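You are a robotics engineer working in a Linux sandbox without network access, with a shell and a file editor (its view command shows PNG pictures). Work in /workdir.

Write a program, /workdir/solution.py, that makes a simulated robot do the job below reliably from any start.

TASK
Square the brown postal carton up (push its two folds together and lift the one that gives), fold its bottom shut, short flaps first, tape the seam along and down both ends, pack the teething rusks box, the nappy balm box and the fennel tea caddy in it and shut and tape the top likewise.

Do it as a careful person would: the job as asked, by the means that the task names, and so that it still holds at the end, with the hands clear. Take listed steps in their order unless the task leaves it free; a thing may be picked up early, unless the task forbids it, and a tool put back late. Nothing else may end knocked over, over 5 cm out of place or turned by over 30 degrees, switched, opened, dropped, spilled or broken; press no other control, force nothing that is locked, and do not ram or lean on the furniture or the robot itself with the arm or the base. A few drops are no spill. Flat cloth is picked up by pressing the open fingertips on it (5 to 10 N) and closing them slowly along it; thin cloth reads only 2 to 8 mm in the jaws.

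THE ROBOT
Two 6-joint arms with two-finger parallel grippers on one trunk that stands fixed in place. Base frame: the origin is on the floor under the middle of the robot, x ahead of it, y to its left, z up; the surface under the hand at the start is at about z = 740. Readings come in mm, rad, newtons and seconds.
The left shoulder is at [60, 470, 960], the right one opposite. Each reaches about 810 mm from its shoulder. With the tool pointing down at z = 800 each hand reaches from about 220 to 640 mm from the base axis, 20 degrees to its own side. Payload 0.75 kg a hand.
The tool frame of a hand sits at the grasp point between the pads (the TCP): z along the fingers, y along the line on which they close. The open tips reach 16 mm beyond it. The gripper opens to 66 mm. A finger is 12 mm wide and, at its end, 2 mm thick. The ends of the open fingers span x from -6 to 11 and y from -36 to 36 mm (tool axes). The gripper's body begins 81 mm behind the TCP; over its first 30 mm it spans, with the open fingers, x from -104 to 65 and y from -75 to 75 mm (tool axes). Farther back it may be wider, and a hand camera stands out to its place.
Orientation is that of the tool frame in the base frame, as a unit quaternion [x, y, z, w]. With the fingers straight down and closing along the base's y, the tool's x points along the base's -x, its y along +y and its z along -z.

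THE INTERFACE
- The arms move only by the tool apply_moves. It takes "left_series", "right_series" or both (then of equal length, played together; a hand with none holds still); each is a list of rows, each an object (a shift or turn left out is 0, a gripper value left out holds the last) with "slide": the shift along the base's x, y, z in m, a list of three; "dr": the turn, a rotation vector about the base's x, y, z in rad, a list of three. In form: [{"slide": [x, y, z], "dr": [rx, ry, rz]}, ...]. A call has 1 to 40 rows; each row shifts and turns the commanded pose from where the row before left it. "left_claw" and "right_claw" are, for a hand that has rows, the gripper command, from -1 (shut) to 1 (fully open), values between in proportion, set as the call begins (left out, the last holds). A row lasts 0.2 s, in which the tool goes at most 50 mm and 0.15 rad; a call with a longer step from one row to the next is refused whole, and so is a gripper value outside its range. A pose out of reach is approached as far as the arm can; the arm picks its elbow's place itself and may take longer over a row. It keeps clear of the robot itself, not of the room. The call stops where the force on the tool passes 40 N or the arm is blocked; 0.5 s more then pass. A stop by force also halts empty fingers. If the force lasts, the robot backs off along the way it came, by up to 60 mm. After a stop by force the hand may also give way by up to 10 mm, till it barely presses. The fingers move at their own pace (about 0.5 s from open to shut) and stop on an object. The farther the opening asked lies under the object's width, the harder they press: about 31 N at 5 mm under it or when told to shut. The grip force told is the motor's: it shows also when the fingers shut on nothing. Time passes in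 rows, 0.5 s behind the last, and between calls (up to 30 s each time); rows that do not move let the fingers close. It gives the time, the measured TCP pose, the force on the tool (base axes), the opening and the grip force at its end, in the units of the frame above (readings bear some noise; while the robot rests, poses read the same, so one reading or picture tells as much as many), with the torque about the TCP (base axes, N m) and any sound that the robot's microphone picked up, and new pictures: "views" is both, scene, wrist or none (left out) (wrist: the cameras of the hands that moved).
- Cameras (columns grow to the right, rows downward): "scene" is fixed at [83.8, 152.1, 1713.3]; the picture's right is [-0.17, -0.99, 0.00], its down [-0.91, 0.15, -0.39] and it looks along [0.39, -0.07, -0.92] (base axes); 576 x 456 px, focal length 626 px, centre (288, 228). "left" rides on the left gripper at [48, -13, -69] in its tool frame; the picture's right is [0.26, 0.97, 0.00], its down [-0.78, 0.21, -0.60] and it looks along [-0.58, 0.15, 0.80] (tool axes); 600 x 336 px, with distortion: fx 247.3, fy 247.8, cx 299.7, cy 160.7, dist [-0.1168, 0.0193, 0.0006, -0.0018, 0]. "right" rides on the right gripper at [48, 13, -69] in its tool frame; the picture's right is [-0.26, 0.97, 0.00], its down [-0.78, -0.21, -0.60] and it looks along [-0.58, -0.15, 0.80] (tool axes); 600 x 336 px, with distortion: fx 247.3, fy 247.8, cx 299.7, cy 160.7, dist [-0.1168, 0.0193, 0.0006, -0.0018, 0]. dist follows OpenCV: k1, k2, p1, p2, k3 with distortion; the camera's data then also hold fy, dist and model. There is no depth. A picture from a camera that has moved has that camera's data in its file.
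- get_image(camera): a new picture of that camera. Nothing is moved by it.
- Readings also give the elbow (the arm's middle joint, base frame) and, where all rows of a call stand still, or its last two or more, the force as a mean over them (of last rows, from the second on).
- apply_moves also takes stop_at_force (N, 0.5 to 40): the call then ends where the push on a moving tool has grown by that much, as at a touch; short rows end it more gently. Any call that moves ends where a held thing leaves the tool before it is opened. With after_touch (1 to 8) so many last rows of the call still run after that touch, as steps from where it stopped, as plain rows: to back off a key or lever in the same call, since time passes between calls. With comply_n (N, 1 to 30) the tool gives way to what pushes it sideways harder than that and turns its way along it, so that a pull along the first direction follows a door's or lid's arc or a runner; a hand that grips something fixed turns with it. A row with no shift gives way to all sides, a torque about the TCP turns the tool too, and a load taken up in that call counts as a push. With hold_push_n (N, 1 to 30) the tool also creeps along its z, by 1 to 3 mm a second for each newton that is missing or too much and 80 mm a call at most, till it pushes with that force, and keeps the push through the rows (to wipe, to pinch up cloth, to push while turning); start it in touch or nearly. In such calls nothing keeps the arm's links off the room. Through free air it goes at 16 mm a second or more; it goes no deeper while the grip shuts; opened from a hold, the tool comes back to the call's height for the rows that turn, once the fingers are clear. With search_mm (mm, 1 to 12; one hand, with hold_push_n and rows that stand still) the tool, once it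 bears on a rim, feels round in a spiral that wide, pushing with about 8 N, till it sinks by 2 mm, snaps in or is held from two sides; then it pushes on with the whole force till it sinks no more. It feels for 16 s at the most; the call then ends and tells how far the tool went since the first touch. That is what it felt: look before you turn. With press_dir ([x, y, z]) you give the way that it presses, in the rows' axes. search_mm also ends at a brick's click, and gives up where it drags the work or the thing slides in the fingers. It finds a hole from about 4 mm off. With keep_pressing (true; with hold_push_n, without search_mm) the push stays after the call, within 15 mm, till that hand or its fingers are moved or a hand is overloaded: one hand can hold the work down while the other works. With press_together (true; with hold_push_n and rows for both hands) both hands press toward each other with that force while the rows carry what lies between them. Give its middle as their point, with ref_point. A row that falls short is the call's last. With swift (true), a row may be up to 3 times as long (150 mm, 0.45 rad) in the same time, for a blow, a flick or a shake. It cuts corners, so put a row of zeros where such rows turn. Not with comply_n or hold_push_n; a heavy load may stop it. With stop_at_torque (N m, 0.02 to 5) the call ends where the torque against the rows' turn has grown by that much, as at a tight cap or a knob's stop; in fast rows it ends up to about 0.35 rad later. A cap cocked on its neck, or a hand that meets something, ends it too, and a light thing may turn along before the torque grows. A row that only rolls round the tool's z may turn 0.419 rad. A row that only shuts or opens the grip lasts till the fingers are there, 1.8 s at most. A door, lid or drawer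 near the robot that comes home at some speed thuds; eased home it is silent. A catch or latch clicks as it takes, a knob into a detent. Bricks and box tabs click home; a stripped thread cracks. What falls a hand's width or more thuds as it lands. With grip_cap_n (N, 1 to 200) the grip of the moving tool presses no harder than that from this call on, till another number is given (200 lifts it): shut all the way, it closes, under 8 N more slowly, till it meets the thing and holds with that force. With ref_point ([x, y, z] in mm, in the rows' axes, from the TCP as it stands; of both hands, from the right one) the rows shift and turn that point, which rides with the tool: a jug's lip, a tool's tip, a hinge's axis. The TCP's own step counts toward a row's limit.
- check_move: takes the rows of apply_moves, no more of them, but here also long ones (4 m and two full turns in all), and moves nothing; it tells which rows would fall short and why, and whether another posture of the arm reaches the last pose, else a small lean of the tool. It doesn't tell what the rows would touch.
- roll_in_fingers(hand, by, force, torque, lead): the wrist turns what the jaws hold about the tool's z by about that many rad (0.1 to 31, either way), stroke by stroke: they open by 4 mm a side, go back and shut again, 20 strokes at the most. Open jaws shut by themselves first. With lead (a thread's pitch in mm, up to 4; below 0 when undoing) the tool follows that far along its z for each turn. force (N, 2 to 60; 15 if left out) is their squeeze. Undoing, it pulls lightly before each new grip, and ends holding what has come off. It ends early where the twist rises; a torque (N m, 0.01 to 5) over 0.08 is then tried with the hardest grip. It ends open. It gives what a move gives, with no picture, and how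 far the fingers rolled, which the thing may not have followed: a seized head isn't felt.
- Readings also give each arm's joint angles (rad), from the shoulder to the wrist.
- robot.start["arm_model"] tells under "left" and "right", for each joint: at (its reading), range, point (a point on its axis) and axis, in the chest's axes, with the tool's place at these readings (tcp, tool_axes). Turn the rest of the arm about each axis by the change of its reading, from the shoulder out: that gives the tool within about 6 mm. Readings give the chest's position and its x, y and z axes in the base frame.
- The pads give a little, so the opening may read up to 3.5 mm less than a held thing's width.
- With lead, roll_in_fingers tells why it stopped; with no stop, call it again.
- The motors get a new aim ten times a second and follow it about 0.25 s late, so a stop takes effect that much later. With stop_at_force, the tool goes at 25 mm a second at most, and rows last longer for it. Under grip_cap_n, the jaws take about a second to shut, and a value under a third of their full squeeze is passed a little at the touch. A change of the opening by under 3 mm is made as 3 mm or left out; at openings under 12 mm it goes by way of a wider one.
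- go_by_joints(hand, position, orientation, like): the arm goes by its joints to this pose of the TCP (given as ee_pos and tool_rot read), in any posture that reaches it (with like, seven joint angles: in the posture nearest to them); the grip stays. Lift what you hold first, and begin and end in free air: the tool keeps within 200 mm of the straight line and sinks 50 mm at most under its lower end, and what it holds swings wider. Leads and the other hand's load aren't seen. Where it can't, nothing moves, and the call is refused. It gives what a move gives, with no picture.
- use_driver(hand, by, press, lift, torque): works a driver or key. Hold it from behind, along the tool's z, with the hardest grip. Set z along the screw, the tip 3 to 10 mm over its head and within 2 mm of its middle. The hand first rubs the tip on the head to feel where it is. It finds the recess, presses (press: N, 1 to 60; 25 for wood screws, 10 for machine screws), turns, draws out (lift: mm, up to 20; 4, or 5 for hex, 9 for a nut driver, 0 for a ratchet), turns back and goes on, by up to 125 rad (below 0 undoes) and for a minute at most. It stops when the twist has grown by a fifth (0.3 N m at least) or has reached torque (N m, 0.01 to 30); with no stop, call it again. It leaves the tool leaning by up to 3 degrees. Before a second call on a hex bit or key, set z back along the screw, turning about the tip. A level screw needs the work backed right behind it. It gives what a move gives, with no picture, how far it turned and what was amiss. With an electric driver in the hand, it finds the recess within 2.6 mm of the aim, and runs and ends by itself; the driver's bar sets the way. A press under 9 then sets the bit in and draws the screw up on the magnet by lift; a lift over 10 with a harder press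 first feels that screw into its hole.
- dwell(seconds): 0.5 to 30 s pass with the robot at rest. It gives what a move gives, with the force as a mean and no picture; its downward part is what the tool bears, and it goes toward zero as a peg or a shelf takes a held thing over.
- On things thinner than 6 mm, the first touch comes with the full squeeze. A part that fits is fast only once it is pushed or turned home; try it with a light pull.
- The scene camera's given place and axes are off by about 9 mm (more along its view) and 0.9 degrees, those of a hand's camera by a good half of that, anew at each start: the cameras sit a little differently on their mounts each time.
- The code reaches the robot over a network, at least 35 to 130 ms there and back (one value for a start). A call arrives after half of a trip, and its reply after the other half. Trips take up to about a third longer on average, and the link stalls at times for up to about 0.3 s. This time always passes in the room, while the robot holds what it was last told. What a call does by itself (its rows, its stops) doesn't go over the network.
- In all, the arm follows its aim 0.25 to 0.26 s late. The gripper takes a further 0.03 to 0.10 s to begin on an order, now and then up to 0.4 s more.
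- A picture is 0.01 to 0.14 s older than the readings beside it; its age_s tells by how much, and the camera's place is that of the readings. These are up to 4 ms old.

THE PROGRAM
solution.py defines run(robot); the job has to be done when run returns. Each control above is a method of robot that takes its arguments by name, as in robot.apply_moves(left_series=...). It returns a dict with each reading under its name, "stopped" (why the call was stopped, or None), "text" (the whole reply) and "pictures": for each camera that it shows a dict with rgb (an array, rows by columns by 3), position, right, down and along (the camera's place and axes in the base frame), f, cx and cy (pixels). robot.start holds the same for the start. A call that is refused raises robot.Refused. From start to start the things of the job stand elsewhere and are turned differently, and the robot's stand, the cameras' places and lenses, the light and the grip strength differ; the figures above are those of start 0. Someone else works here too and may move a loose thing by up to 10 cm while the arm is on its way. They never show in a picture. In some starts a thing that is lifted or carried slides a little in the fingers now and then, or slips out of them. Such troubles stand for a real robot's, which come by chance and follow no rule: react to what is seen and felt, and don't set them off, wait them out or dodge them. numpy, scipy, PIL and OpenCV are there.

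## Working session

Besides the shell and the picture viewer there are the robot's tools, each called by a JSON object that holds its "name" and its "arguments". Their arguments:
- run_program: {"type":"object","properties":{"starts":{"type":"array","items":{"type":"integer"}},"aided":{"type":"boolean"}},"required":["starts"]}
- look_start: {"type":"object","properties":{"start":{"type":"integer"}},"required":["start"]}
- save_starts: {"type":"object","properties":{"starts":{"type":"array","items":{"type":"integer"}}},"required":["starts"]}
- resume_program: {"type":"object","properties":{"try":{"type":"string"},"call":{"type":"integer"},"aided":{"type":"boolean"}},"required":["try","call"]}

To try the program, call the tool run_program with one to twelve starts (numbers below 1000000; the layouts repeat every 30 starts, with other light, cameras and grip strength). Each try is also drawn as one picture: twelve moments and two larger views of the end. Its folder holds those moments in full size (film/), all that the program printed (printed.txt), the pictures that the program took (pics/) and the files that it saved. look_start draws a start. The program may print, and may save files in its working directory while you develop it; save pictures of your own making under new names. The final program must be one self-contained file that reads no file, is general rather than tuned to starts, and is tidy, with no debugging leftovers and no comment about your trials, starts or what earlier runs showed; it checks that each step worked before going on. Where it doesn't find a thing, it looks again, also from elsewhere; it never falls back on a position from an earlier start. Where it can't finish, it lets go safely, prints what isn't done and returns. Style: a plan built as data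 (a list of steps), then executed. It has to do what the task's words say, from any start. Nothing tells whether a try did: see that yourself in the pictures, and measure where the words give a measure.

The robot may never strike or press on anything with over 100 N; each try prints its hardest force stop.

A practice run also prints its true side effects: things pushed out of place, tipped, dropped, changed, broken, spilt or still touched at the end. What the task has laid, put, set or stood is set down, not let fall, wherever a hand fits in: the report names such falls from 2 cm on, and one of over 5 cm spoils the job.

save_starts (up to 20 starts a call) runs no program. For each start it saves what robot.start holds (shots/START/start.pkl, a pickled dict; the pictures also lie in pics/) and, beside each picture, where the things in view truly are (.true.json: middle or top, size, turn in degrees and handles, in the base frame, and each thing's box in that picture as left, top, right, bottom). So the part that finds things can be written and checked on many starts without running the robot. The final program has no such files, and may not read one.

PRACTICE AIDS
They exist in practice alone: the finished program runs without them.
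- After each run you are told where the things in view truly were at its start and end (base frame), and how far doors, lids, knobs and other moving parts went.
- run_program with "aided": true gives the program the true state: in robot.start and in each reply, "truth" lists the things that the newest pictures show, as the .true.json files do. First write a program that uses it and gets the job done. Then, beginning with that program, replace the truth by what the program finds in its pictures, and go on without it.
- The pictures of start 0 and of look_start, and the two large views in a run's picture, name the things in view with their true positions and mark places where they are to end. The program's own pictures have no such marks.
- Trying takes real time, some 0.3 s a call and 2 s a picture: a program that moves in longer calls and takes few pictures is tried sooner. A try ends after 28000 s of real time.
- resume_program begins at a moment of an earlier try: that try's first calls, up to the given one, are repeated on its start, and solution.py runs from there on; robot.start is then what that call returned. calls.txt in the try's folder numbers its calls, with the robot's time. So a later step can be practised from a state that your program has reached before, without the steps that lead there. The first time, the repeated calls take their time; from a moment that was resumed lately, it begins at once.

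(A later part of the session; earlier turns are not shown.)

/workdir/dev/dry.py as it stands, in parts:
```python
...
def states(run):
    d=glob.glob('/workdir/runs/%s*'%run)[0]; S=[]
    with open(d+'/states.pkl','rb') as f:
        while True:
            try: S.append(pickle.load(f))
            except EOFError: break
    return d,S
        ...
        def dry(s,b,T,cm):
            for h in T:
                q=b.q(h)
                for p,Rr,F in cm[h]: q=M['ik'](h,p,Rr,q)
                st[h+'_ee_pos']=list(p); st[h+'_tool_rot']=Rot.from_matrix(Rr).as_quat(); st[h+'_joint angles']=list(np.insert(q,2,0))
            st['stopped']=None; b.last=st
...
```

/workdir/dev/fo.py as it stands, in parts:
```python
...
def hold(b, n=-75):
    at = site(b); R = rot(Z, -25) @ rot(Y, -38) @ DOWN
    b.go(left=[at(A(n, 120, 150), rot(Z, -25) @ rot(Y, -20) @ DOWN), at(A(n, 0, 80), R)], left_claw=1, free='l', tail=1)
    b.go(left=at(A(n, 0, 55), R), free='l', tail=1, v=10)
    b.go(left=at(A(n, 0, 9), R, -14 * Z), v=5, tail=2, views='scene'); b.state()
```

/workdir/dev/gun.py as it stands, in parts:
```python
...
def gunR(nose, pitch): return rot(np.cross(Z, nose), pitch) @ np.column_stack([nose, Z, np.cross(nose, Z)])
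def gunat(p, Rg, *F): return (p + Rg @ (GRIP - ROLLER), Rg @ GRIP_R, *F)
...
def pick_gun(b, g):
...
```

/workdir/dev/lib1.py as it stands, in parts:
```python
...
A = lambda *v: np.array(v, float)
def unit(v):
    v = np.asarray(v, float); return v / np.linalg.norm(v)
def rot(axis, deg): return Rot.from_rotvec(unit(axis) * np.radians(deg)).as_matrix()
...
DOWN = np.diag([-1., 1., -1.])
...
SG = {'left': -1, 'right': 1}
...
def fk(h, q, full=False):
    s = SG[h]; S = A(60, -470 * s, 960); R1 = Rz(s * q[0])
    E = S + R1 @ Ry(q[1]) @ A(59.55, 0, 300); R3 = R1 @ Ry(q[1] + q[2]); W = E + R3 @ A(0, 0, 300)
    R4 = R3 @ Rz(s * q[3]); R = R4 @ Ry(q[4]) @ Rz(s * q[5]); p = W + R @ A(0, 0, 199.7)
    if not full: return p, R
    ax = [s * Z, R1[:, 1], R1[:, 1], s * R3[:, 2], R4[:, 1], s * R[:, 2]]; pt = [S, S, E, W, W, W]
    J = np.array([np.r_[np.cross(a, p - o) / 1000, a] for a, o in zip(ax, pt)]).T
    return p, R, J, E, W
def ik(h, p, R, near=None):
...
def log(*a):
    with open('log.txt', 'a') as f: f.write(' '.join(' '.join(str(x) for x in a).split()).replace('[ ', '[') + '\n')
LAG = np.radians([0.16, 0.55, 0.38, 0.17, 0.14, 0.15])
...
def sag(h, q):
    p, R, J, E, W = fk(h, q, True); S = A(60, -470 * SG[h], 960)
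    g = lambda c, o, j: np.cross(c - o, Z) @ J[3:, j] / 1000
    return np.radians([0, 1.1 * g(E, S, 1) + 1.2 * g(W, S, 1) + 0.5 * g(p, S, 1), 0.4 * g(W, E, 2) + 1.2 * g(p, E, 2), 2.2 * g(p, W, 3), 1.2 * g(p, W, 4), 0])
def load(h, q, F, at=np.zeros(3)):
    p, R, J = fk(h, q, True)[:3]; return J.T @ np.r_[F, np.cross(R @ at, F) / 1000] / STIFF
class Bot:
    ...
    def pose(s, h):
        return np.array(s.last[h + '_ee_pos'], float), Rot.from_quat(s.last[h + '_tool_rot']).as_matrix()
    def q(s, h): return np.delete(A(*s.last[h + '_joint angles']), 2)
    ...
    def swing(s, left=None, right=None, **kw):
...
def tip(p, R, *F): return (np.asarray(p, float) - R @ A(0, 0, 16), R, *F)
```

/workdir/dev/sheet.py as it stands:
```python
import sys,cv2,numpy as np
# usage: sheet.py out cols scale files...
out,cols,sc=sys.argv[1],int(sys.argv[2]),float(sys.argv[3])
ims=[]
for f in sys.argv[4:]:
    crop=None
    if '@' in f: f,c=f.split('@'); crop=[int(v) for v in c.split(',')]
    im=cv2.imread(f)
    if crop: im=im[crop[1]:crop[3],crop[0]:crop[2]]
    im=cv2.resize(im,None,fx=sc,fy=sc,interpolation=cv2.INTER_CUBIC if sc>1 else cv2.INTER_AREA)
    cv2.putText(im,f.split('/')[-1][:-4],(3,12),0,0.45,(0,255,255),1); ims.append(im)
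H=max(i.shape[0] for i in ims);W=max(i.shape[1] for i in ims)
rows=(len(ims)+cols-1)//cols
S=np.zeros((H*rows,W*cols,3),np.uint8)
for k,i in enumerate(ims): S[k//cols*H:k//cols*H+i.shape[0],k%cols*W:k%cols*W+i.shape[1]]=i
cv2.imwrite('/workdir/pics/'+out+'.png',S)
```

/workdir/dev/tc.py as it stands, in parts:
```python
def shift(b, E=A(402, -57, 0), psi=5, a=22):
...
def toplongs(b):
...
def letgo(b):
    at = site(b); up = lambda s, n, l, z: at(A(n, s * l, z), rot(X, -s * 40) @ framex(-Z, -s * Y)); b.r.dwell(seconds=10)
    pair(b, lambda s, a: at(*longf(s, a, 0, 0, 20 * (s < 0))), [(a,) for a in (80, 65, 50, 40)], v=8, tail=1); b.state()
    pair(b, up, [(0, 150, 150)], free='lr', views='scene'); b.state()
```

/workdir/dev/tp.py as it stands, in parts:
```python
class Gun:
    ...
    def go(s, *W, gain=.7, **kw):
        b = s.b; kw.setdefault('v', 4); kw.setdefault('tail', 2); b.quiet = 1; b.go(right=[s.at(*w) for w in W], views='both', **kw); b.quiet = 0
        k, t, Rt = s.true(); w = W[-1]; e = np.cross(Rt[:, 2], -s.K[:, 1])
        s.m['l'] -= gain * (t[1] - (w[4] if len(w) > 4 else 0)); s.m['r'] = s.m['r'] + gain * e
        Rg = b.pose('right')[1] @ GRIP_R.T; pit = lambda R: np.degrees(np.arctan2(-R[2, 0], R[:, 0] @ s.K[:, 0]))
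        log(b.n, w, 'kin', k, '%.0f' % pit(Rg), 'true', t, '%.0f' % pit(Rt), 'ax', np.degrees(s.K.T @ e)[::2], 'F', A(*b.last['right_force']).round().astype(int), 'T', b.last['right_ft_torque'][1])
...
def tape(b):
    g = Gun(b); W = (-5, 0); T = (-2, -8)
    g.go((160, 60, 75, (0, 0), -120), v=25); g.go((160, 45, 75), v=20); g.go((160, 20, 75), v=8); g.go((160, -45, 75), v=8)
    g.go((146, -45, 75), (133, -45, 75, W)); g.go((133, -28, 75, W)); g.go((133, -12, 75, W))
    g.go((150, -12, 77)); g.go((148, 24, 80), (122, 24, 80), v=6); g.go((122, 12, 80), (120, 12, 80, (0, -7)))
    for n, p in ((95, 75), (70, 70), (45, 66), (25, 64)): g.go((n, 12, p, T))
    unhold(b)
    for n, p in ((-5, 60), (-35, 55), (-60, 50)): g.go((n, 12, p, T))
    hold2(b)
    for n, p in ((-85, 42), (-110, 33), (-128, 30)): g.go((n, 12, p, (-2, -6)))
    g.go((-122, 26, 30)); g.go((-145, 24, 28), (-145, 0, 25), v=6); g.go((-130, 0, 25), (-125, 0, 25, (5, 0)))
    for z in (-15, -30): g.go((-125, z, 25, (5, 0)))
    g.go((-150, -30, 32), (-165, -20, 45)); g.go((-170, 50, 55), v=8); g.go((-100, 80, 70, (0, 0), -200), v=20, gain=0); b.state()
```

```bash
cd /workdir/dev; cat > /tmp/c.py <<'EOF'
for f in 'lib1.py geo.py gun.py'.split(): exec(open('/workdir/dev/'+f).read())
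D=lambda h,w: np.linalg.norm(w[0]-w[1]@A(0,0,199.7)-A(60,-470*SG[h],960))
for z0 in (929,844):
 for x,y,psi in ((402,-57,4),(402,-57,10),(415,-65,6),(420,-80,4),(410,-75,10),(400,-70,15),(430,-95,4),(420,-90,10)):
  H=A(x,y,z0);K=rot(Z,psi); o=[]
  for n,z,p in ((158,26,75),(133,-12,75),(-145,22,30),(-145,0,28),(-125,0,26),(-125,-30,26)):
    w=gunat(H+K@A(n,0,z),gunR(K[:,0],p)); q=ik('right',*w,np.radians(A(0,0,0,120,60,0))); o.append('%d'%D('right',w) if n>0 else '%d/%d'%tuple(np.degrees(q[[3,2]])))
  print(z0,x,y,psi,o,'hold',int(D('left',tip(H+K@A(-70,0,55),K@rot(Z,-25)@rot(Y,-38)@DOWN))))
EOF
python3 /tmp/c.py
```

```text
929 402 -57 4 ['581', '546', '174/145', '178/148', '171/148', '172/150'] hold 542
929 402 -57 10 ['603', '568', '142/149', '151/152', '147/152', '152/154'] hold 559
929 415 -65 6 ['597', '561', '154/147', '162/150', '156/150', '160/152'] hold 558
929 420 -80 4 ['588', '552', '159/148', '166/151', '160/151', '163/153'] hold 567
929 410 -75 10 ['603', '567', '134/151', '144/155', '140/154', '145/157'] hold 578
929 400 -70 15 ['615', '578', '117/152', '127/157', '125/155', '131/158'] hold 586
929 430 -95 4 ['592', '556', '149/149', '158/153', '152/153', '156/155'] hold 584
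929 420 -90 10 ['606', '570', '125/152', '135/156', '133/155', '139/158'] hold 594
844 402 -57 4 ['554', '523', '176/152', '178/153', '174/152', '174/152'] hold 518
844 402 -57 10 ['577', '546', '157/156', '161/158', '156/157', '158/157'] hold 536
844 415 -65 6 ['570', '539', '164/154', '168/156', '163/155', '164/155'] hold 535
844 420 -80 4 ['561', '530', '167/155', '171/157', '166/156', '167/156'] hold 544
844 410 -75 10 ['577', '545', '151/159', '156/161', '151/159', '153/159'] hold 555
844 400 -70 15 ['589', '557', '137/161', '142/163', '139/161', '141/161'] hold 564
844 430 -95 4 ['565', '533', '162/157', '165/159', '161/158', '162/158'] hold 561
844 420 -90 10 ['580', '548', '144/161', '149/163', '145/161', '147/161'] hold 572
```

```bash
cd /workdir/dev; cat > m.py <<'EOF'
def run(robot):
    b = Bot(robot); b.mem.pop('gun', None)
    shift(b, A(405, -60, 0), 12); toplongs(b)
    letgo(b); hold(b, -70); g = dict(centre=[548, -419, 769], yaw=9)
    b.swing(right=(A(420, -400, 980), DOWN)); pick_gun(b, g); tape(b)
EOF
sed -i 's/g.go((160, 60, 75, (0, 0), -120), v=25); g.go((160, 45, 75), v=20); g.go((160, 20, 75), v=8)/g.go((160, 40, 75, (0, 0), -120), v=25); g.go((160, 30, 75), v=20); g.go((160, 10, 75), v=8)/' tp.py
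grep -n "" ../runs/059_start5/calls.txt | sed -n 192,200p; grep -n -B1 "lt:55" ../runs/059_start5/log.txt | head
```

```text
192:192 596.4 s apply_moves
193:193 611.9 s dwell
194:194 614.8 s apply_moves
195:195 616.2 s apply_moves
196:196 623.5 s apply_moves
197:197 624.7 s apply_moves
198:198 626.7 s apply_moves
199:199 628.0 s apply_moves
200:200 631.6 s apply_moves
39-16 r [414 -77 871] e [0.8 -0.6 2.4] 0.4 F [-1 0 -5]
40:carton [361 -49 792] yaw -26.1 up +v [-0. 0.] th 90 bb:90 bt:-24 fb:90 ft:-21 lt:55 rb:90 rt:96
--
42-17 r [429 -87 984] e [0.4 -2.3 -0.5] 0.4 F [-3 -2 -4]
43:carton [361 -49 792] yaw -26.1 up +v [0. -0.] th 90 bb:90 bt:-24 fb:90 ft:-21 lb:90 lt:55 rb:90 rt:96
--
51-21 r [310 -154 919] e [0.4 0.3 0. ] 1.9 F [2 0 5]
52:carton [361 -49 792] yaw -26.3 up +v [0. -0.] th 90 bb:90 bt:-23 fb:90 ft:-24 lb:90 lt:55 rb:90 rt:96
--
54-22 r [410 -173 918] e [-2.5 0.8 -1. ] 1.6 F [-10 -6 -1]
```

```bash
cd /workdir/dev; ./R 059 195
```

```text
!! joints right [337. -39.1 1039.1] [55.7 3.2 123.5 173.4 26.1 -20.9] [56.4 3.2 123.7 175.2 26.1 -22.6]
!! joints right [333.5 -37.4 1038.8] [56.4 3.2 123.7 175.2 26.1 -22.6] [57.2 3.1 123.8 177. 26.2 -24.4]
!! joints right [295.4 -18.8 1034.6] [64.6 3.4 124.7 194.2 28.3 -41.9] [65.4 3.5 124.7 195.7 28.7 -43.5]
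!! joints right [254.8 1.1 1028.2] [73.4 5.1 124.3 210.7 33.1 -59.2] [74.1 5.3 124.2 211.8 33.5 -60.4]
!! joints right [219.1 18.6 1020.2] [80.8 7.9 122.9 221.5 38.4 -71.2] [81.4 8.3 122.7 222.3 39. -72.2]
!! joints right [176.9 39.2 1005.1] [88.9 13.1 119.8 230.4 45.9 -83.4] [89.5 13.6 119.5 231. 46.5 -84.2]
!! joints right [134.7 59.9 985.7] [96.1 19.9 115.1 236.6 53.2 -94. ] [96.6 20.4 114.7 237.1 53.6 -94.6]
!! joints right [117.1 68.5 982.8] [99.3 23.1 111.9 239.7 55.7 -98.4] [99.2 22.6 112. 239.8 55.4 -98.8]
!! joints right [116.3 68.9 991.9] [98.6 20.8 112.3 240.2 54.3 -100.1] [99.3 21.5 111.6 240.8 54.8 -100.8]
!! joints right [94.8 79.4 954.3] [102.7 29.3 108.1 241.4 59.9 -102.1] [102.3 29. 108.6 240.8 59.8 -101.7]
!! joints right [109.4 72.3 950.5] [100.4 27.8 111.1 238.4 59.3 -99.7] [100.4 28.3 111.1 238.2 59.6 -99.2]
!! joints right [109.4 72.3 935.5] [100.4 29.9 111.2 237.3 60.5 -97.5] [100.4 30.5 111.1 237.1 60.8 -97. ]
!! joints right [107.8 73. 927.3] [100.4 32.2 111. 236.4 61.7 -95.5] [100.6 31.7 110.9 236.8 61.2 -95. ]
!! joints right [117.3 68.4 987.7] [98.6 21.3 112.5 239.8 51.5 -84.7] [98.3 20.2 112.6 240.3 50.6 -85. ]
!! joints right [138.2 39.6 1070.6] [94.8 8.6 110.8 248.9 40.3 -91.3] [94.7 4.9 114.8 248.4 40.2 -89.4]
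```

{"name": "resume_program", "arguments": {"try": "059_start5", "call": 195, "aided": true}}

```text
start 5: the program ran to its end; ended at 810 s after 68 calls; force stops 15, the hardest at 40 N; side effects: parcel left is still touched; parcel front top is still touched; parcel gun is still touched; picture: runs/060_start5/film.png
truly, at the start (base frame, mm): brown postal carton middle [446.0, 0.0, 742.0], turned -89.0 degrees; teething rusks box middle [556.0, 310.0, 779.0], turned -95.0 degrees; brown postal carton inside top [401.0, -1.0, 828.0], turned -89.0 degrees; nappy balm box middle [382.0, 325.0, 761.0], turned -91.0 degrees; fennel tea caddy middle [469.0, 317.0, 780.0], turned -95.0 degrees; brown postal carton front bottom flap middle [352.0, -2.0, 742.0], turned to 0.0 degrees (shut 90.0, open 0.0); brown postal carton left bottom flap middle [355.0, 33.0, 749.0], turned to 0.0 degrees (shut 90.0, open 0.0); brown postal carton back bottom flap middle [356.0, -172.0, 752.0], turned to 0.0 degrees (shut 90.0, open 0.0); brown postal carton left wall middle [445.0, 35.0, 749.0], turned to 2.0 degrees (shut 90.0, open 0.0); brown postal carton back wall middle [450.0, -170.0, 752.0], turned to 178.0 degrees (shut 90.0, open 0.0); brown postal carton left top flap middle [535.0, 38.0, 749.0], turned to 0.0 degrees (shut 90.0, open 0.0); brown postal carton front top flap middle [540.0, 3.0, 742.0], turned to 0.0 degrees (shut 90.0, open 0.0); brown postal carton back top flap middle [544.0, -167.0, 752.0], turned to 0.0 degrees (shut 90.0, open 0.0); cream goods tray middle [471.0, 317.0, 747.0], turned -95.0 degrees
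truly, at the end (base frame, mm): brown postal carton middle [298.0, -15.0, 792.0], turned 0.0 degrees; teething rusks box middle [207.0, -110.0, 782.0], turned -89.0 degrees; nappy balm box middle [289.0, -105.0, 764.0], turned 3.0 degrees; fennel tea caddy middle [289.0, -56.0, 779.0], turned -95.0 degrees; red tape gun middle [350.0, -268.0, 1099.0], turned 13.0 degrees; brown postal carton right top flap middle [376.0, -102.0, 835.0], turned to 95.9 degrees (shut 90.0, open 0.0); brown postal carton right wall middle [419.0, -102.0, 792.0], turned to 90.0 degrees (shut 90.0, open 0.0); brown postal carton front top flap middle [298.0, -59.0, 843.0], turned to 89.5 degrees (shut 90.0, open 0.0); brown postal carton right bottom flap middle [376.0, -102.0, 745.0], turned to 89.7 degrees (shut 90.0, open 0.0); brown postal carton back top flap middle [297.0, -146.0, 844.0], turned to 88.5 degrees (shut 90.0, open 0.0); brown postal carton front bottom flap middle [298.0, -59.0, 742.0], turned to 90.0 degrees (shut 90.0, open 0.0); brown postal carton back bottom flap middle [297.0, -146.0, 742.0], turned to 90.0 degrees (shut 90.0, open 0.0); brown postal carton back wall middle [297.0, -189.0, 792.0], turned to 90.0 degrees (shut 90.0, open 0.0); brown postal carton left top flap middle [219.0, -102.0, 839.0], turned to 89.7 degrees (shut 90.0, open 0.0); brown postal carton left bottom flap middle [219.0, -102.0, 745.0], turned to 89.7 degrees (shut 90.0, open 0.0); brown postal carton left wall middle [176.0, -102.0, 792.0], turned to 90.0 degrees (shut 90.0, open 0.0)
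truly, parts that move: brown postal carton front bottom flap turns from 90 (shut) to 0 (open) degrees: 0 at the start, 0 to 90.3 on the way, 90 at the end; brown postal carton left bottom flap turns from 90 (shut) to 0 (open) degrees: 0 at the start, 0 to 90 on the way, 89.7 at the end; brown postal carton back bottom flap turns from 90 (shut) to 0 (open) degrees: 0 at the start, 0 to 90.2 on the way, 90 at the end; brown postal carton left wall turns from 90 (shut) to 0 (open) degrees: 2 at the start, 2 to 90.2 on the way, 90 at the end; brown postal carton back wall turns from 90 (shut) to 0 (open) degrees: 178 at the start, 89.8 to 178 on the way, 90 at the end; brown postal carton left top flap turns from 90 (shut) to 0 (open) degrees: 0 at the start, 0 to 95.3 on the way, 89.7 at the end; brown postal carton front top flap turns from 90 (shut) to 0 (open) degrees: 0 at the start, -24.1 to 90.3 on the way, 89.5 at the end; brown postal carton back top flap turns from 90 (shut) to 0 (open) degrees: 0 at the start, -24.9 to 90.6 on the way, 88.5 at the end
```

```bash
cd /workdir; dev/L 20 | cut -c1-190 | head -90
```

```text
8 l [267 -45 956] e [-1.3 -0.5 3. ] 0.4 F [-4 17 -3]
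8 r [455 -243 984] e [0.7 -0.1 1.9] 0.5 F [10 4 0]
!! joints left [272.9 -43.4 947.5] [75.6 41.4 50. -21.6 86.8 175.5] [75.1 41.6 50.7 -21.6 85.7 175.3]
9 l [333 -33 854] e [2.2 1.6 -3.4] 0.9 F [1 0 4]
carton [404 -58 792] yaw 9.0 up +v [0. 0.] th 90 bb:90 bt:-23 fb:90 ft:-22 lb:90 lt:94 rb:90 rt:96
10 r [446 -196 908] e [-0.8 1.4 1.6] 0.1 F [-2 -1 -3]
11 r [435 -124 915] e [0.6 -2.7 0.2] 0.8 F [-6 -8 3]
carton [404 -58 792] yaw 9.0 up +v [-0. 0.] th 90 bb:90 bt:26 fb:90 ft:-22 lb:90 lt:95 rb:90 rt:96
12 r [427 -92 872] e [-3.2 1.9 -2.9] 1.8 F [-5 -3 6]
carton [404 -58 792] yaw 9.0 up +v [-0. 0.] th 90 bb:90 bt:74 fb:90 ft:-22 lb:90 lt:95 rb:90 rt:96
13 r [426 -94 856] e [-4.6 0.5 -5.4] 2.7 F [-2 0 10]
carton [404 -58 792] yaw 9.0 up +v [-0. 0.] th 90 bb:90 bt:91 fb:90 ft:-22 lb:90 lt:95 rb:90 rt:96
14 l [333 -33 981] e [3. 1. 1.5] 0.2 F [-7 16 -4]
carton [404 -58 792] yaw 9.0 up +v [-0. 0.] th 90 bb:90 bt:90 fb:90 ft:-22 lb:90 lt:90 rb:90 rt:96
15 l [376 128 978] e [1. -1.6 -3.3] 0.9 F [8 -6 -1]
16 l [379 84 908] e [-2.5 -0.9 1.5] 0.2 F [-4 5 3]
17 l [398 13 915] e [3.5 4.5 0.1] 0.8 F [-8 12 2]
carton [404 -58 792] yaw 9.0 up +v [0. -0.] th 90 bb:90 bt:90 fb:90 ft:29 lb:90 lt:90 rb:90 rt:96
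18 l [398 -17 872] e [-0.1 1.7 -2.8] 0.6 F [-2 5 7]
carton [404 -58 792] yaw 9.0 up +v [0. -0.] th 90 bb:90 bt:90 fb:90 ft:79 lb:90 lt:90 rb:90 rt:96
19 l [397 -17 862] e [-1.6 1.8 0.9] 0.5 F [-3 5 14]
carton [404 -58 792] yaw 9.0 up +v [-0. 0.] th 90 bb:90 bt:90 fb:90 ft:90 lb:90 lt:90 rb:90 rt:96
20 l [394 -2 903] e [-1.3 0.6 -5.2] 0.5 F [10 -10 -3]
20 r [434 -111 906] e [0.5 -1. -2.3] 0.4 F [11 6 -4]
carton [404 -58 792] yaw 9.2 up +v [0. 0.] th 90 bb:90 bt:52 fb:90 ft:53 lb:90 lt:88 rb:90 rt:96
21 l [379 101 998] e [-0.2 0.5 -3.6] 0.3 F [8 -7 -2]
21 r [430 -219 1001] e [0.4 -2.8 -0.8] 0.3 F [2 1 -5]
carton [404 -58 792] yaw 9.2 up +v [0. 0.] th 90 bb:90 bt:52 fb:90 ft:53 lb:90 lt:88 rb:90 rt:96
22 l [327 -67 937] e [1.4 -0.4 5.5] 0.3 F [-2 6 1]
23 l [324 -67 910] e [-1.7 -0.3 2.7] 0.4 F [1 -2 4]
24 l [319 -65 864] e [-6.5 2.3 2.7] 2.4 F [-6 16 31]
carton [405 -60 792] yaw 9.5 up +v [0. -0.] th 90 bb:90 bt:90 fb:90 ft:89 lb:90 lt:90 rb:90 rt:96
25 r [421 -398 980] e [0.9 1.5 0.3] 0.3 F [10 2 1]
26 r [506 -443 902] e [-0.9 -0. 1.4] 0.3 F [-9 1 1]
27 r [508 -444 815] e [0.7 -1.1 -1. ] 0.4 F [1 0 4]
28 r [506 -444 772] e [-0.9 -0.4 0.8] 0.3 F [2 0 3]
29 r [506 -443 771] e [-0.8 -0. 0.3] 0.5 F [2 0 4]
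30 r [494 -408 850] e [-2.4 0.7 -3.1] 0.6 F [-11 1 -3]
gun [2.9 -0.9 3.3] h [2. 5.8 3.1] -9.0 33 [732.0, 948.0] w 21.7 []
31 r [518 -419 934] e [-2. -0.4 -3. ] 1.2 F [-13 4 -4]
gun [0.1 1.3 5. ] h [-0.4 7.1 5.8] -14.0 63 [753.0, 1071.0] w 21.7 []
32 r [556 -471 1026] e [-0.7 0.4 -3.1] 0.9 F [-1 0 -2]
gun [-2.9 0.7 4.3] h [-3.5 5.9 5.3] 10.0 90 [828.0, 1158.0] w 21.7 []
33 (160, 40, 75, (0, 0), -120) kin [160.1 -109.7 49. ] 74 true [150.2 -112.9 53.6] 78 ax [-2.4 -0.2] F [-16 -4 -6] T 0.13
34 (160, 30, 75) kin [158.9 3.5 39.6] 75 true [147.2 -1.9 43.8] 79 ax [-0.2 0.1] F [-18 -7 -6] T 0.2
35 (160, 10, 75) kin [161.2 3.4 21.3] 75 true [149.4 -1. 25.8] 79 ax [-0.2 0.3] F [1 0 0] T 0.08
36 (160, -45, 75) kin [160.4 4. -35.3] 75 true [152. -0.5 -30.4] 79 ax [-0.1 0.2] F [0 0 1] T 0.09
STOP stopped in row 6 (right hand): the force on the tool passed its limit at 40 N (the readings are from after the stop); the commanded pose is now the measured one
37 (133, -45, 75, (-5, 0)) kin [143.5 -2.8 -70.7] 76 true [133.5 -5.4 -65.4] 81 ax [1. -0.2] F [-14 -8 -2] T 0.0
>> heard rip
38 (133, -28, 75, (-5, 0)) kin [138.6 10.3 -13.9] 74 true [135. 6.7 -9.1] 76 ax [-1.9 -1. ] F [23 9 -8] T -0.9
>> heard rip
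39 (133, -12, 75, (-5, 0)) kin [125.9 14.5 8.5] 76 true [122.2 12.9 12.6] 79 ax [-1.8 -0.5] F [6 2 -7] T -0.36
40 (150, -12, 77) kin [155.8 -3.1 15.1] 76 true [145. -7.9 19.3] 80 ax [1.1 1.1] F [-7 -3 -3] T 0.16
STOP stopped in row 10 (right hand): the force on the tool passed its limit at 40 N (the readings are from after the stop); the commanded pose is now the measured one
41 (122, 24, 80) kin [141.3 0.8 15.8] 82 true [132. -2.9 20.7] 86 ax [1.1 0.7] F [-17 -7 -5] T 0.1
STOP stopped in row 3 (right hand): the force on the tool passed its limit at 40 N (the readings are from after the stop); the commanded pose is now the measured one
42 (120, 12, 80, (0, -7)) kin [137.1 5.2 6.8] 83 true [128.5 0.6 12.5] 87 ax [0.2 0.7] F [-17 -9 -6] T 0.12
STOP stopped in row 3 (right hand): the force on the tool passed its limit at 40 N (the readings are from after the stop); the commanded pose is now the measured one
43 (95, 12, 75, (-2, -8)) kin [136.4 6.6 -0.7] 83 true [127.5 2.7 4.5] 87 ax [-0.2 0.6] F [-16 -8 -4] T 0.07
STOP stopped in row 3 (right hand): the force on the tool passed its limit at 40 N (the readings are from after the stop); the commanded pose is now the measured one
44 (70, 12, 70, (-2, -8)) kin [139.7 8.1 -4.6] 83 true [132.4 3.5 0.9] 86 ax [-1. 1.2] F [-16 -8 -5] T -0.04
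STOP stopped in row 3 (right hand): the force on the tool passed its limit at 40 N (the readings are from after the stop); the commanded pose is now the measured one
45 (45, 12, 66, (-2, -8)) kin [141.5 12.3 -11.8] 82 true [133.7 8.1 -6.5] 85 ax [-2. 0.9] F [-14 -6 -5] T -0.08
STOP stopped in row 3 (right hand): the force on the tool passed its limit at 40 N (the readings are from after the stop); the commanded pose is now the measured one
46 (25, 12, 64, (-2, -8)) kin [141.6 15.3 -18.3] 82 true [134.1 11.6 -12.5] 85 ax [-2.9 1.4] F [-17 -7 -5] T 0.0
47 l [325 -76 877] e [-0.3 -5.7 16.4] 1.9 F [-4 14 2]
48 l [274 69 974] e [2. -4.4 12.3] 1.8 F [3 -10 -2]
carton [404 -61 792] yaw 9.3 up +v [0. -0.] th 90 bt:89 fb:90 ft:87 lb:90 lt:90 rb:90 rt:96
STOP stopped in row 3 (right hand): the force on the tool passed its limit at 40 N (the readings are from after the stop); the commanded pose is now the measured one
49 (-5, 12, 60, (-2, -8)) kin [141.6 16.8 -25.1] 82 true [134.2 12.7 -19.4] 85 ax [-3.6 1.7] F [-15 -8 -4] T -0.01
STOP stopped in row 4 (right hand): the force on the tool passed its limit at 40 N (the readings are from after the stop); the commanded pose is now the measured one
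50 (-35, 12, 55, (-2, -8)) kin [141.2 19.2 -32.6] 81 true [133.8 14.2 -26.5] 85 ax [-4.1 1.8] F [-14 -6 -3] T -0.01
STOP stopped in row 4 (right hand): the force on the tool passed its limit at 40 N (the readings are from after the stop); the commanded pose is now the measured one
>> heard snap
51 (-60, 12, 50, (-2, -8)) kin [140.1 20.1 -39.5] 81 true [132.9 15.5 -33.4] 85 ax [-4.9 2. ] F [-13 -6 -4] T 0.03
52 l [422 -19 908] e [0.7 -1.3 11.7] 1.0 F [-7 9 1]
53 l [426 -38 881] e [1.1 -0.8 4. ] 0.4 F [-8 10 1]
54 l [423 -38 862] e [-1.5 -0.8 1.1] 0.8 F [7 -8 26]
carton [403 -61 792] yaw 9.2 up +v [0. 0.] th 90 bb:90 bt:89 fb:90 ft:90 lb:90 lt:90 rb:90 rt:96
STOP stopped in row 4 (right hand): the force on the tool passed its limit at 40 N (the readings are from after the stop); the commanded pose is now the measured one
55 (-85, 12, 42, (-2, -6)) kin [139.5 20.8 -46.2] 81 true [131.9 18.6 -40.1] 85 ax [-6. 2.1] F [-14 -6 -2] T 0.03
STOP stopped in row 4 (right hand): the force on the tool passed its limit at 40 N (the readings are from after the stop); the commanded pose is now the measured one
56 (-110, 12, 33, (-2, -6)) kin [139.6 19.9 -54.8] 80 true [132.3 16. -48.5] 84 ax [-6.1 2.3] F [-12 -6 -2] T -0.07
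STOP stopped in row 4 (right hand): the force on the tool passed its limit at 40 N (the readings are from after the stop); the commanded pose is now the measured one
57 (-128, 12, 30, (-2, -6)) kin [138.7 22.4 -60.5] 80 true [132.4 20.2 -54.6] 83 ax [-7.2 2.3] F [-13 -6 -3] T -0.02
STOP stopped in row 4 (right hand): the force on the tool passed its limit at 40 N (the readings are from after the stop); the commanded pose is now the measured one
58 (-122, 26, 30) kin [138. 21. -68.5] 79 true [130.8 17.2 -62.1] 83 ax [-7.1 1.9] F [-13 -6 -2] T -0.02
STOP stopped in row 4 (right hand): the force on the tool passed its limit at 40 N (the readings are from after the stop); the commanded pose is now the measured one
59 (-145, 0, 25) kin [131.2 17.8 -79.5] 78 true [126.3 14.6 -73.9] 82 ax [-6.9 1.4] F [-13 -5 -2] T 0.17
```

```bash
cd /workdir/dev
sed -n 226,236p ../runs/060_start5/calls.txt
cat > m.py <<'EOF'
def run(robot):
    b = Bot(robot); h = 'right'
    def info():
        p, R = b.pose(h); d = p - R @ A(0, 0, 199.7) - A(60, -470, 960); return np.linalg.norm(d), unit(d)
    b.go(right=(b.cmd[h][0] + A(-25, -10, 30), None), v=2, tail=1)
    for stage in range(3):
        p0, R0 = b.cmd[h]
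        for v in (2, 4, 7, 12, 20):
            for sg in (-1, 1):
                D, u = info(); n = max(2, int(24 / v))
                b.last = robot.apply_moves(right_series=[{'slide': list(np.round(sg * u * v / 1000, 4))}] * n)
                log('D %.0f v %d sg %d' % (D, v, sg), b.last['stopped'] and b.last['stopped'][:18], b.last['right_force'], b.pose(h)[0])
                if b.last['stopped']: break
            if b.last['stopped']:
                b.aim[h] = b.cmd[h] = b.pose(h); break
        b.go(right=(p0 - 22 * u, R0), v=2, tail=1)
EOF
./R 060 230
```

```text
226 710.2 s apply_moves
227 713.4 s apply_moves
228 716.6 s apply_moves
229 720.1 s apply_moves
230 722.5 s apply_moves
231 724.1 s apply_moves
232 726.5 s apply_moves
233 728.2 s apply_moves
234 731.6 s apply_moves
235 733.5 s apply_moves
236 735.9 s apply_moves
Traceback (most recent call last):
  File "/workdir/dev/dry.py", line 26, in <module>
    try: M['run'](R())
         ~~~~~~~~^^^^^
  File "/workdir/solution.py", line 466, in run
    b.last = robot.apply_moves(right_series=[{'slide': list(np.round(sg * u * v / 1000, 4))}] * n)
             ^^^^^^^^^^^^^^^^^
AttributeError: 'R' object has no attribute 'apply_moves'
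```

{"name": "resume_program", "arguments": {"try": "060_start5", "call": 230, "aided": true}}

```text
start 5: the program ran to its end; ended at 784 s after 34 calls; force stops 0; side effects: parcel back top is still touched; parcel front top is still touched; parcel gun is still touched; picture: runs/061_start5/film.png
truly, at the start (base frame, mm): brown postal carton middle [446.0, 0.0, 742.0], turned -89.0 degrees; teething rusks box middle [556.0, 310.0, 779.0], turned -95.0 degrees; brown postal carton inside top [401.0, -1.0, 828.0], turned -89.0 degrees; nappy balm box middle [382.0, 325.0, 761.0], turned -91.0 degrees; fennel tea caddy middle [469.0, 317.0, 780.0], turned -95.0 degrees; brown postal carton front bottom flap middle [352.0, -2.0, 742.0], turned to 0.0 degrees (shut 90.0, open 0.0); brown postal carton left bottom flap middle [355.0, 33.0, 749.0], turned to 0.0 degrees (shut 90.0, open 0.0); brown postal carton back bottom flap middle [356.0, -172.0, 752.0], turned to 0.0 degrees (shut 90.0, open 0.0); brown postal carton left wall middle [445.0, 35.0, 749.0], turned to 2.0 degrees (shut 90.0, open 0.0); brown postal carton back wall middle [450.0, -170.0, 752.0], turned to 178.0 degrees (shut 90.0, open 0.0); brown postal carton left top flap middle [535.0, 38.0, 749.0], turned to 0.0 degrees (shut 90.0, open 0.0); brown postal carton front top flap middle [540.0, 3.0, 742.0], turned to 0.0 degrees (shut 90.0, open 0.0); brown postal carton back top flap middle [544.0, -167.0, 752.0], turned to 0.0 degrees (shut 90.0, open 0.0); cream goods tray middle [471.0, 317.0, 747.0], turned -95.0 degrees
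truly, at the end (base frame, mm): brown postal carton middle [391.0, 25.0, 792.0], turned 10.0 degrees; brown postal carton inside top [405.0, -61.0, 748.0], turned 10.0 degrees; nappy balm box middle [397.0, -65.0, 764.0], turned 12.0 degrees; fennel tea caddy middle [389.0, -17.0, 779.0], turned -86.0 degrees; brown postal carton left top flap middle [328.0, -75.0, 839.0], turned to 90.1 degrees (shut 90.0, open 0.0); red tape gun middle [498.0, -68.0, 1029.0], turned 11.0 degrees; brown postal carton left wall middle [285.0, -82.0, 792.0], turned to 90.0 degrees (shut 90.0, open 0.0); brown postal carton front top flap middle [398.0, -18.0, 843.0], turned to 89.9 degrees (shut 90.0, open 0.0); brown postal carton back top flap middle [413.0, -104.0, 843.0], turned to 90.3 degrees (shut 90.0, open 0.0); brown postal carton back wall middle [420.0, -147.0, 792.0], turned to 90.0 degrees (shut 90.0, open 0.0); brown postal carton front bottom flap middle [398.0, -18.0, 742.0], turned to 90.1 degrees (shut 90.0, open 0.0); brown postal carton back bottom flap middle [413.0, -104.0, 742.0], turned to 90.1 degrees (shut 90.0, open 0.0); brown postal carton right top flap middle [483.0, -48.0, 834.0], turned to 96.3 degrees (shut 90.0, open 0.0); brown postal carton right bottom flap middle [483.0, -48.0, 745.0], turned to 89.8 degrees (shut 90.0, open 0.0); brown postal carton right wall middle [525.0, -41.0, 792.0], turned to 90.0 degrees (shut 90.0, open 0.0); postal carton leaflet middle [802.0, -68.0, 873.0], turned -76.0 degrees
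truly, parts that move: brown postal carton front bottom flap turns from 90 (shut) to 0 (open) degrees: 0 at the start, 0 to 90.1 on the way, 90.1 at the end; brown postal carton left bottom flap turns from 90 (shut) to 0 (open) degrees: 0 at the start, 0 to 89.8 on the way, 89.8 at the end; brown postal carton back bottom flap turns from 90 (shut) to 0 (open) degrees: 0 at the start, 0 to 90.1 on the way, 90.1 at the end; brown postal carton left wall turns from 90 (shut) to 0 (open) degrees: 2 at the start, 2 to 90.2 on the way, 90 at the end; brown postal carton back wall turns from 90 (shut) to 0 (open) degrees: 178 at the start, 89.8 to 178 on the way, 90 at the end; brown postal carton left top flap turns from 90 (shut) to 0 (open) degrees: 0 at the start, 0 to 95.3 on the way, 90.1 at the end; brown postal carton front top flap turns from 90 (shut) to 0 (open) degrees: 0 at the start, -24.1 to 90.3 on the way, 89.9 at the end; brown postal carton back top flap turns from 90 (shut) to 0 (open) degrees: 0 at the start, -23.9 to 90.6 on the way, 90.3 at the end
```

```bash
cd /workdir; dev/L | cut -c1-190 | head -60
```

```text
1 r [524 -44 1090] e [1.2 3.9 -3.2] 1.4 F [23 10 -2]
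D 564 v 2 sg -1 None [18.6, 8.1, -4.0] [502.9 -53.4 1086.4]
D 541 v 2 sg 1 None [-15.6, -7.3, -6.3] [518.4 -46. 1110.2]
D 563 v 4 sg -1 None [18.5, 8.3, -4.5] [502.5 -53.4 1085.7]
D 541 v 4 sg 1 None [-14.8, -8.4, -6.7] [518.2 -46. 1108.7]
D 562 v 7 sg -1 None [19.1, 8.2, -3.8] [505.4 -52.1 1085.6]
D 544 v 7 sg 1 None [-15.2, -7.7, -6.9] [518.3 -46. 1109.3]
D 562 v 12 sg -1 None [18.6, 7.8, -4.8] [502.5 -53.2 1085.5]
D 541 v 12 sg 1 None [-15.3, -7.4, -6.6] [519. -45.4 1109. ]
D 563 v 20 sg -1 None [16.6, 6.8, -4.2] [488.2 -59.7 1082.1]
D 525 v 20 sg 1 None [-15.5, -7.3, -7.1] [519.3 -45.2 1107.7]
2 r [505 -52 1081] e [0.8 4.6 -5.7] 1.3 F [19 9 -5]
D 542 v 2 sg -1 None [16.3, 8.0, -5.3] [483.9 -61.6 1077.3]
D 520 v 2 sg 1 None [-14.2, -5.5, -6.3] [499.4 -54.6 1099.2]
D 540 v 4 sg -1 None [16.7, 8.0, -5.6] [483.9 -61.7 1077.5]
D 520 v 4 sg 1 None [-13.9, -6.0, -5.2] [498.8 -54.7 1098.6]
D 539 v 7 sg -1 None [17.1, 7.9, -4.7] [486.1 -60.4 1077.2]
D 522 v 7 sg 1 None [-14.4, -6.5, -5.9] [499.6 -54.5 1098.1]
D 540 v 12 sg -1 None [16.9, 7.4, -5.2] [482.7 -62.1 1076.3]
D 518 v 12 sg 1 None [-13.3, -6.4, -6.3] [500. -54.4 1098.3]
D 540 v 20 sg -1 None [15.4, 6.6, -4.7] [469.7 -68.4 1072.2]
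D 503 v 20 sg 1 None [-13.0, -6.1, -5.4] [499. -55.2 1096.2]
3 r [487 -61 1073] e [1.7 5. -6.5] 1.4 F [17 8 -5]
D 521 v 2 sg -1 None [15.5, 6.9, -5.4] [465.5 -70.7 1068.2]
D 497 v 2 sg 1 None [-13.6, -5.8, -6.4] [481.9 -63.2 1088.9]
D 518 v 4 sg -1 None [15.9, 7.2, -4.7] [465.7 -70.8 1068.8]
D 497 v 4 sg 1 None [-12.6, -6.0, -6.4] [481.9 -63.3 1090.1]
D 518 v 7 sg -1 None [15.0, 6.4, -5.2] [468.2 -69.8 1068.1]
D 500 v 7 sg 1 None [-12.6, -5.6, -4.8] [482.1 -63.5 1088. ]
D 518 v 12 sg -1 None [15.9, 6.4, -6.0] [465.6 -71. 1066.9]
D 497 v 12 sg 1 None [-12.6, -5.7, -5.8] [483.2 -62.9 1087.4]
D 519 v 20 sg -1 None [14.1, 5.9, -5.3] [452.7 -76.9 1062.7]
D 482 v 20 sg 1 None [-13.6, -5.2, -5.4] [481.8 -63.3 1086.7]
4 r [469 -69 1064] e [2.6 5.3 -9.2] 1.3 F [15 8 -6]
```

```bash
cd /workdir/dev; cat > /tmp/c.py <<'EOF'
import sys,glob
for f in 'lib1.py gun.py'.split(): exec(open('/workdir/dev/'+f).read())
import dry
np.set_printoptions(precision=2)
for run in ('051','060','061'):
  d,S=dry.states(run)
  for s in S:
    if 'bot' not in s: continue
    B=pickle.loads(s['bot']); h='right'
    if s.get('stopped'): break
    if np.abs(B['carry'][h]).sum()==0 or np.abs(B['F'][h]).sum()>0: continue
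    q=np.delete(A(*s[h+'_joint angles']),2); qa=ik(h,*B['aim'][h],q); p,R=np.array(s[h+'_ee_pos']),Rot.from_quat(s[h+'_tool_rot']).as_matrix(); qm=ik(h,p,R,q)
    if qa is None: continue
    print(run,np.degrees(qm-qa),'way',B['way'][h].round(0),'sag',-np.degrees(sag(h,q)+load(h,q,B['carry'][h],B['com'][h])))
EOF
PYTHONPATH=. python3 /tmp/c.py; ls ../runs/047*/pics | head -30
```

```text
093_scene.json
093_scene.png
096_scene.json
096_scene.png
105_scene.json
105_scene.png
106_scene.json
106_scene.png
107_scene.json
107_scene.png
108_scene.json
108_scene.png
109_scene.json
109_scene.png
110_scene.json
110_scene.png
111_scene.json
111_scene.png
112_scene.json
112_scene.png
113_scene.json
113_scene.png
114_scene.json
114_scene.png
115_scene.json
115_scene.png
116_scene.json
116_scene.png
117_scene.json
117_scene.pngTraceback (most recent call last):
  File "/tmp/c.py", line 2, in <module>
    for f in 'lib1.py gun.py'.split(): exec(open('/workdir/dev/'+f).read())
                                       ~~~~^^^^^^^^^^^^^^^^^^^^^^^^^^^^^^^^
  File "<string>", line 1, in <module>
ModuleNotFoundError: No module named 'cv2'
```

```bash
cd /workdir/dev; sed -i '1a sys.path.insert(0,"/workdir/dev")' /tmp/c.py; python3 /tmp/c.py; ls ../runs/060*/pics | grep png | tr '\n' ' '; ls ../runs/026*/pics | grep png | tr '\n' ' '
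```

```text
051 [-0.1   1.05  1.34 -1.53  0.31  0.16] way [ 1.  1. -1. -1. -1.  1.] sag [-0.    1.68  0.95 -2.32  0.18  0.44]
051 [-0.2   0.7   2.06 -1.49  0.57  0.22] way [ 1.  1. -1. -1. -1.  1.] sag [-0.    1.83  1.01 -2.07  0.39  0.44]
051 [-0.37  2.88  1.34 -1.72  0.64  0.53] way [ 1. -1.  1.  1. -1. -1.] sag [-0.    1.84  1.02 -2.08  0.29  0.42]
051 [-0.42  1.65  1.18 -1.81  0.2   0.71] way [ 1.  1.  1.  1. -1. -1.] sag [-0.    1.84  1.03 -2.06 -0.02  0.42]
060 [ 0.32  0.5   1.89 -0.97 -0.32 -0.4 ] way [ 1.  1. -1.  1. -1.  1.] sag [-0.    1.74  0.9  -2.39 -0.07  0.45]
060 [ 0.21  0.67  1.66 -0.7  -0.21  0.04] way [ 1.  1. -1. -1. -1.  1.] sag [-0.    1.87  1.   -2.18  0.1   0.44]
060 [ 0.05  0.72  0.51 -1.11 -0.3   0.59] way [ 1.  1.  1.  1. -1. -1.] sag [-0.    1.88  1.   -2.17  0.04  0.44]
060 [-0.02  0.52  1.32 -0.55 -0.36 -0.02] way [ 1.  1.  1.  1. -1. -1.] sag [-0.    1.89  0.98 -2.12 -0.16  0.44]
061 [ 0.2   0.62  1.71 -0.7  -0.21  0.03] way [ 1.  1. -1. -1. -1.  1.] sag [-0.    1.87  1.   -2.18  0.1   0.44]
061 [ 0.1   2.97  0.78 -0.91 -0.41  0.3 ] way [ 1. -1.  1.  1. -1. -1.] sag [-0.    1.79  1.   -2.17  0.05  0.43]
061 [ 0.17  3.25  0.68 -0.75 -0.21 -0.08] way [ 1. -1.  1.  1. -1. -1.] sag [-0.    1.71  0.99 -2.15 -0.08  0.43]
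061 [ 0.18  3.52  0.36 -0.63 -0.08 -0.21] way [ 1. -1.  1.  1. -1. -1.] sag [-0.    1.65  0.98 -2.12 -0.18  0.43]
061 [ 0.23  3.75  0.45 -0.45 -0.29 -0.62] way [ 1. -1.  1.  1. -1. -1.] sag [-0.    1.58  0.96 -2.07 -0.28  0.43]
247_scene.png 254_scene.png 258_scene.png 259_scene.png 260_scene.png 264_scene.png 265_scene.png 266_scene.png 269_scene.png 272_scene.png 281_right.png 281_scene.png 282_right.png 282_scene.png 283_right.png 283_scene.png 284_right.png 284_scene.png 285_right.png 285_scene.png 286_right.png 286_scene.png 287_right.png 287_scene.png 288_right.png 288_scene.png 289_right.png 289_scene.png 290_right.png 290_scene.png 291_right.png 291_scene.png 292_right.png 292_scene.png 293_right.png 293_scene.png 296_scene.png 302_scene.png 310_right.png 310_scene.png 311_right.png 311_scene.png 312_right.png 312_scene.png 313_right.png 313_scene.png 314_right.png 314_scene.png 315_right.png 315_scene.png 000_left.png 000_right.png 000_scene.png 001_scene.png 002_right.png 007_right.png 007_scene.png 008_right.png 008_scene.png 
```

```bash
cd /workdir/dev; cat > /tmp/c.py <<'EOF'
import sys,glob
sys.path.insert(0,"/workdir/dev")
for f in 'lib1.py gun.py'.split(): exec(open('/workdir/dev/'+f).read())
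import dry
np.set_printoptions(precision=2)
rows=[]
for run in ['%03d'%k for k in range(47,61)]:
  d,S=dry.states(run); prev=None
  for s in S:
    if 'bot' not in s: continue
    B=pickle.loads(s['bot'])
    if s.get('stopped'): break
    for h in SG:
      if prev is None or np.linalg.norm(prev['cmd'][h][0]-B['cmd'][h][0])<8: continue
      if np.abs(B['F'][h]).sum()>0 or np.abs(prev['F'][h]).sum()>0: continue
      if s[h+'_grasp_force']>3 and np.abs(B['carry'][h]).sum()==0: continue
      q=np.delete(A(*s[h+'_joint angles']),2); qc=ik(h,*B['cmd'][h],q)
      if qc is None: continue
      p,R=np.array(s[h+'_ee_pos']),Rot.from_quat(s[h+'_tool_rot']).as_matrix(); qm=ik(h,p,R,q)
      pa,Ra=B['aim'][h]
      ps,Rs=fk(h, qc + sag(h, qc) + LAG * B['way'][h] + load(h, qc, B['carry'][h], B['com'][h]))
      if np.linalg.norm(ps-pa)>1e-0:  # synced after the move: undo
          pa,Ra=ps,Rs
      qa=ik(h,pa,Ra,q)
      if qa is None or qm is None or abs(q[4])<.35: continue
      rows.append((np.degrees(qa-qm),B['way'][h],np.degrees(sag(h,q)),np.degrees(load(h,q,B['carry'][h],B['com'][h]))))
    prev=B
E,W,G,L=[np.array(x) for x in zip(*rows)]; print(len(E),(np.abs(L).sum(1)>0).sum())
from scipy.optimize import least_squares
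for j in range(6):
    f=lambda x: x[0]*G[:,j]+x[1]*L[:,j]+W[:,j]*(x[2]+x[3]*np.abs(G[:,j]+L[:,j]))-E[:,j]
    r=least_squares(f,[1,1,.2,0],loss='soft_l1',f_scale=.15); print(j,r.x,'res %.2f'%np.median(np.abs(r.fun)),'old %.2f'%np.median(np.abs(f([1,1,np.degrees(LAG[j]),0]))), 'gun',r.fun[np.abs(L).sum(1)>0])
EOF
python3 /tmp/c.py; cd ..; python3 dev/sheet.py a 2 1 runs/026_start5/pics/002_right.png runs/060_start5/pics/282_right.png runs/060_start5/pics/284_right.png runs/060_start5/pics/286_right.png runs/060_start5/pics/282_scene.png@100,60,576,400 runs/060_start5/pics/286_scene.png@100,60,576,400
```

```text
173 34
0 [1.   1.   0.11 0.  ] res 0.11 old 0.12 gun [ 0.46 -0.02 -0.07 -0.29 -0.1  -0.26  0.01 -0.19 -0.05 -0.1   0.35 -0.19 -0.21 -0.34 -0.17  0.28  0.2   0.03  0.12  0.18  0.22 -0.09 -0.26 -0.31  0.5   0.38 -0.07 -0.21 -0.33 -0.16  0.43  0.32  0.16
  0.1 ]
1 [1.04 0.72 0.29 0.46] res 0.17 old 0.21 gun [-0.04 -0.26 -0.1  -0.07 -0.01  0.08 -0.25 -0.3   0.07 -0.09  0.14  0.25  0.45  0.77 -1.44 -1.15 -1.11 -1.06 -1.38 -1.27  0.44  0.12  0.03  1.06  0.34 -0.13  0.27  0.6   0.46  0.35 -0.05  0.06  0.1
 -0.09]
2 [0.99 1.7  0.23 0.38] res 0.20 old 0.23 gun [ 0.12 -0.3  -0.07  0.15 -0.41  0.09 -0.03 -0.06 -0.14 -0.04 -0.28 -0.13 -0.   -0.81  1.07  0.06  0.21  0.09  1.12 -0.41 -0.67  0.13  0.62  0.46  0.11  0.1   0.04 -0.41 -0.41  0.24  0.14 -0.26 -0.19
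  0.64]
3 [ 0.95  0.63  0.24 -0.01] res 0.18 old 0.18 gun [ 0.84 -0.46 -0.1  -0.39 -0.29  0.26  0.03  0.18 -0.18  0.22  0.81 -0.01  0.04 -0.65  0.09 -0.27 -0.09 -0.16  0.06 -0.44  1.1  -0.27 -0.07 -0.17  1.67  1.4   0.49 -0.77 -0.84  0.76  0.89  0.6   0.6
  1.13]
4 [ 0.72  0.87  0.16 -0.01] res 0.16 old 0.17 gun [-0.37 -0.14 -0.19  0.39  0.08  0.23 -0.17  0.12 -0.01  0.25 -0.2   0.29 -0.2   0.28 -0.21 -0.28 -0.02  0.53  0.39  0.14 -0.3   0.09  0.24  0.06  0.14 -0.86  0.06 -0.24  0.06 -2.44 -0.42 -0.45 -0.48
 -0.38]
5 [1.   0.55 0.2  0.24] res 0.23 old 0.25 gun [ 0.59  0.41  0.25 -0.47 -0.11 -0.69 -0.42 -0.47 -0.33 -1.1   0.03 -0.03 -0.05  0.85 -0.88  0.52 -0.24 -0.37 -1.81  1.34 -0.03  0.29  0.    0.17  0.07 -0.25  0.04  0.36  0.05 -0.7  -0.34  0.1   0.04
 -0.56]
```

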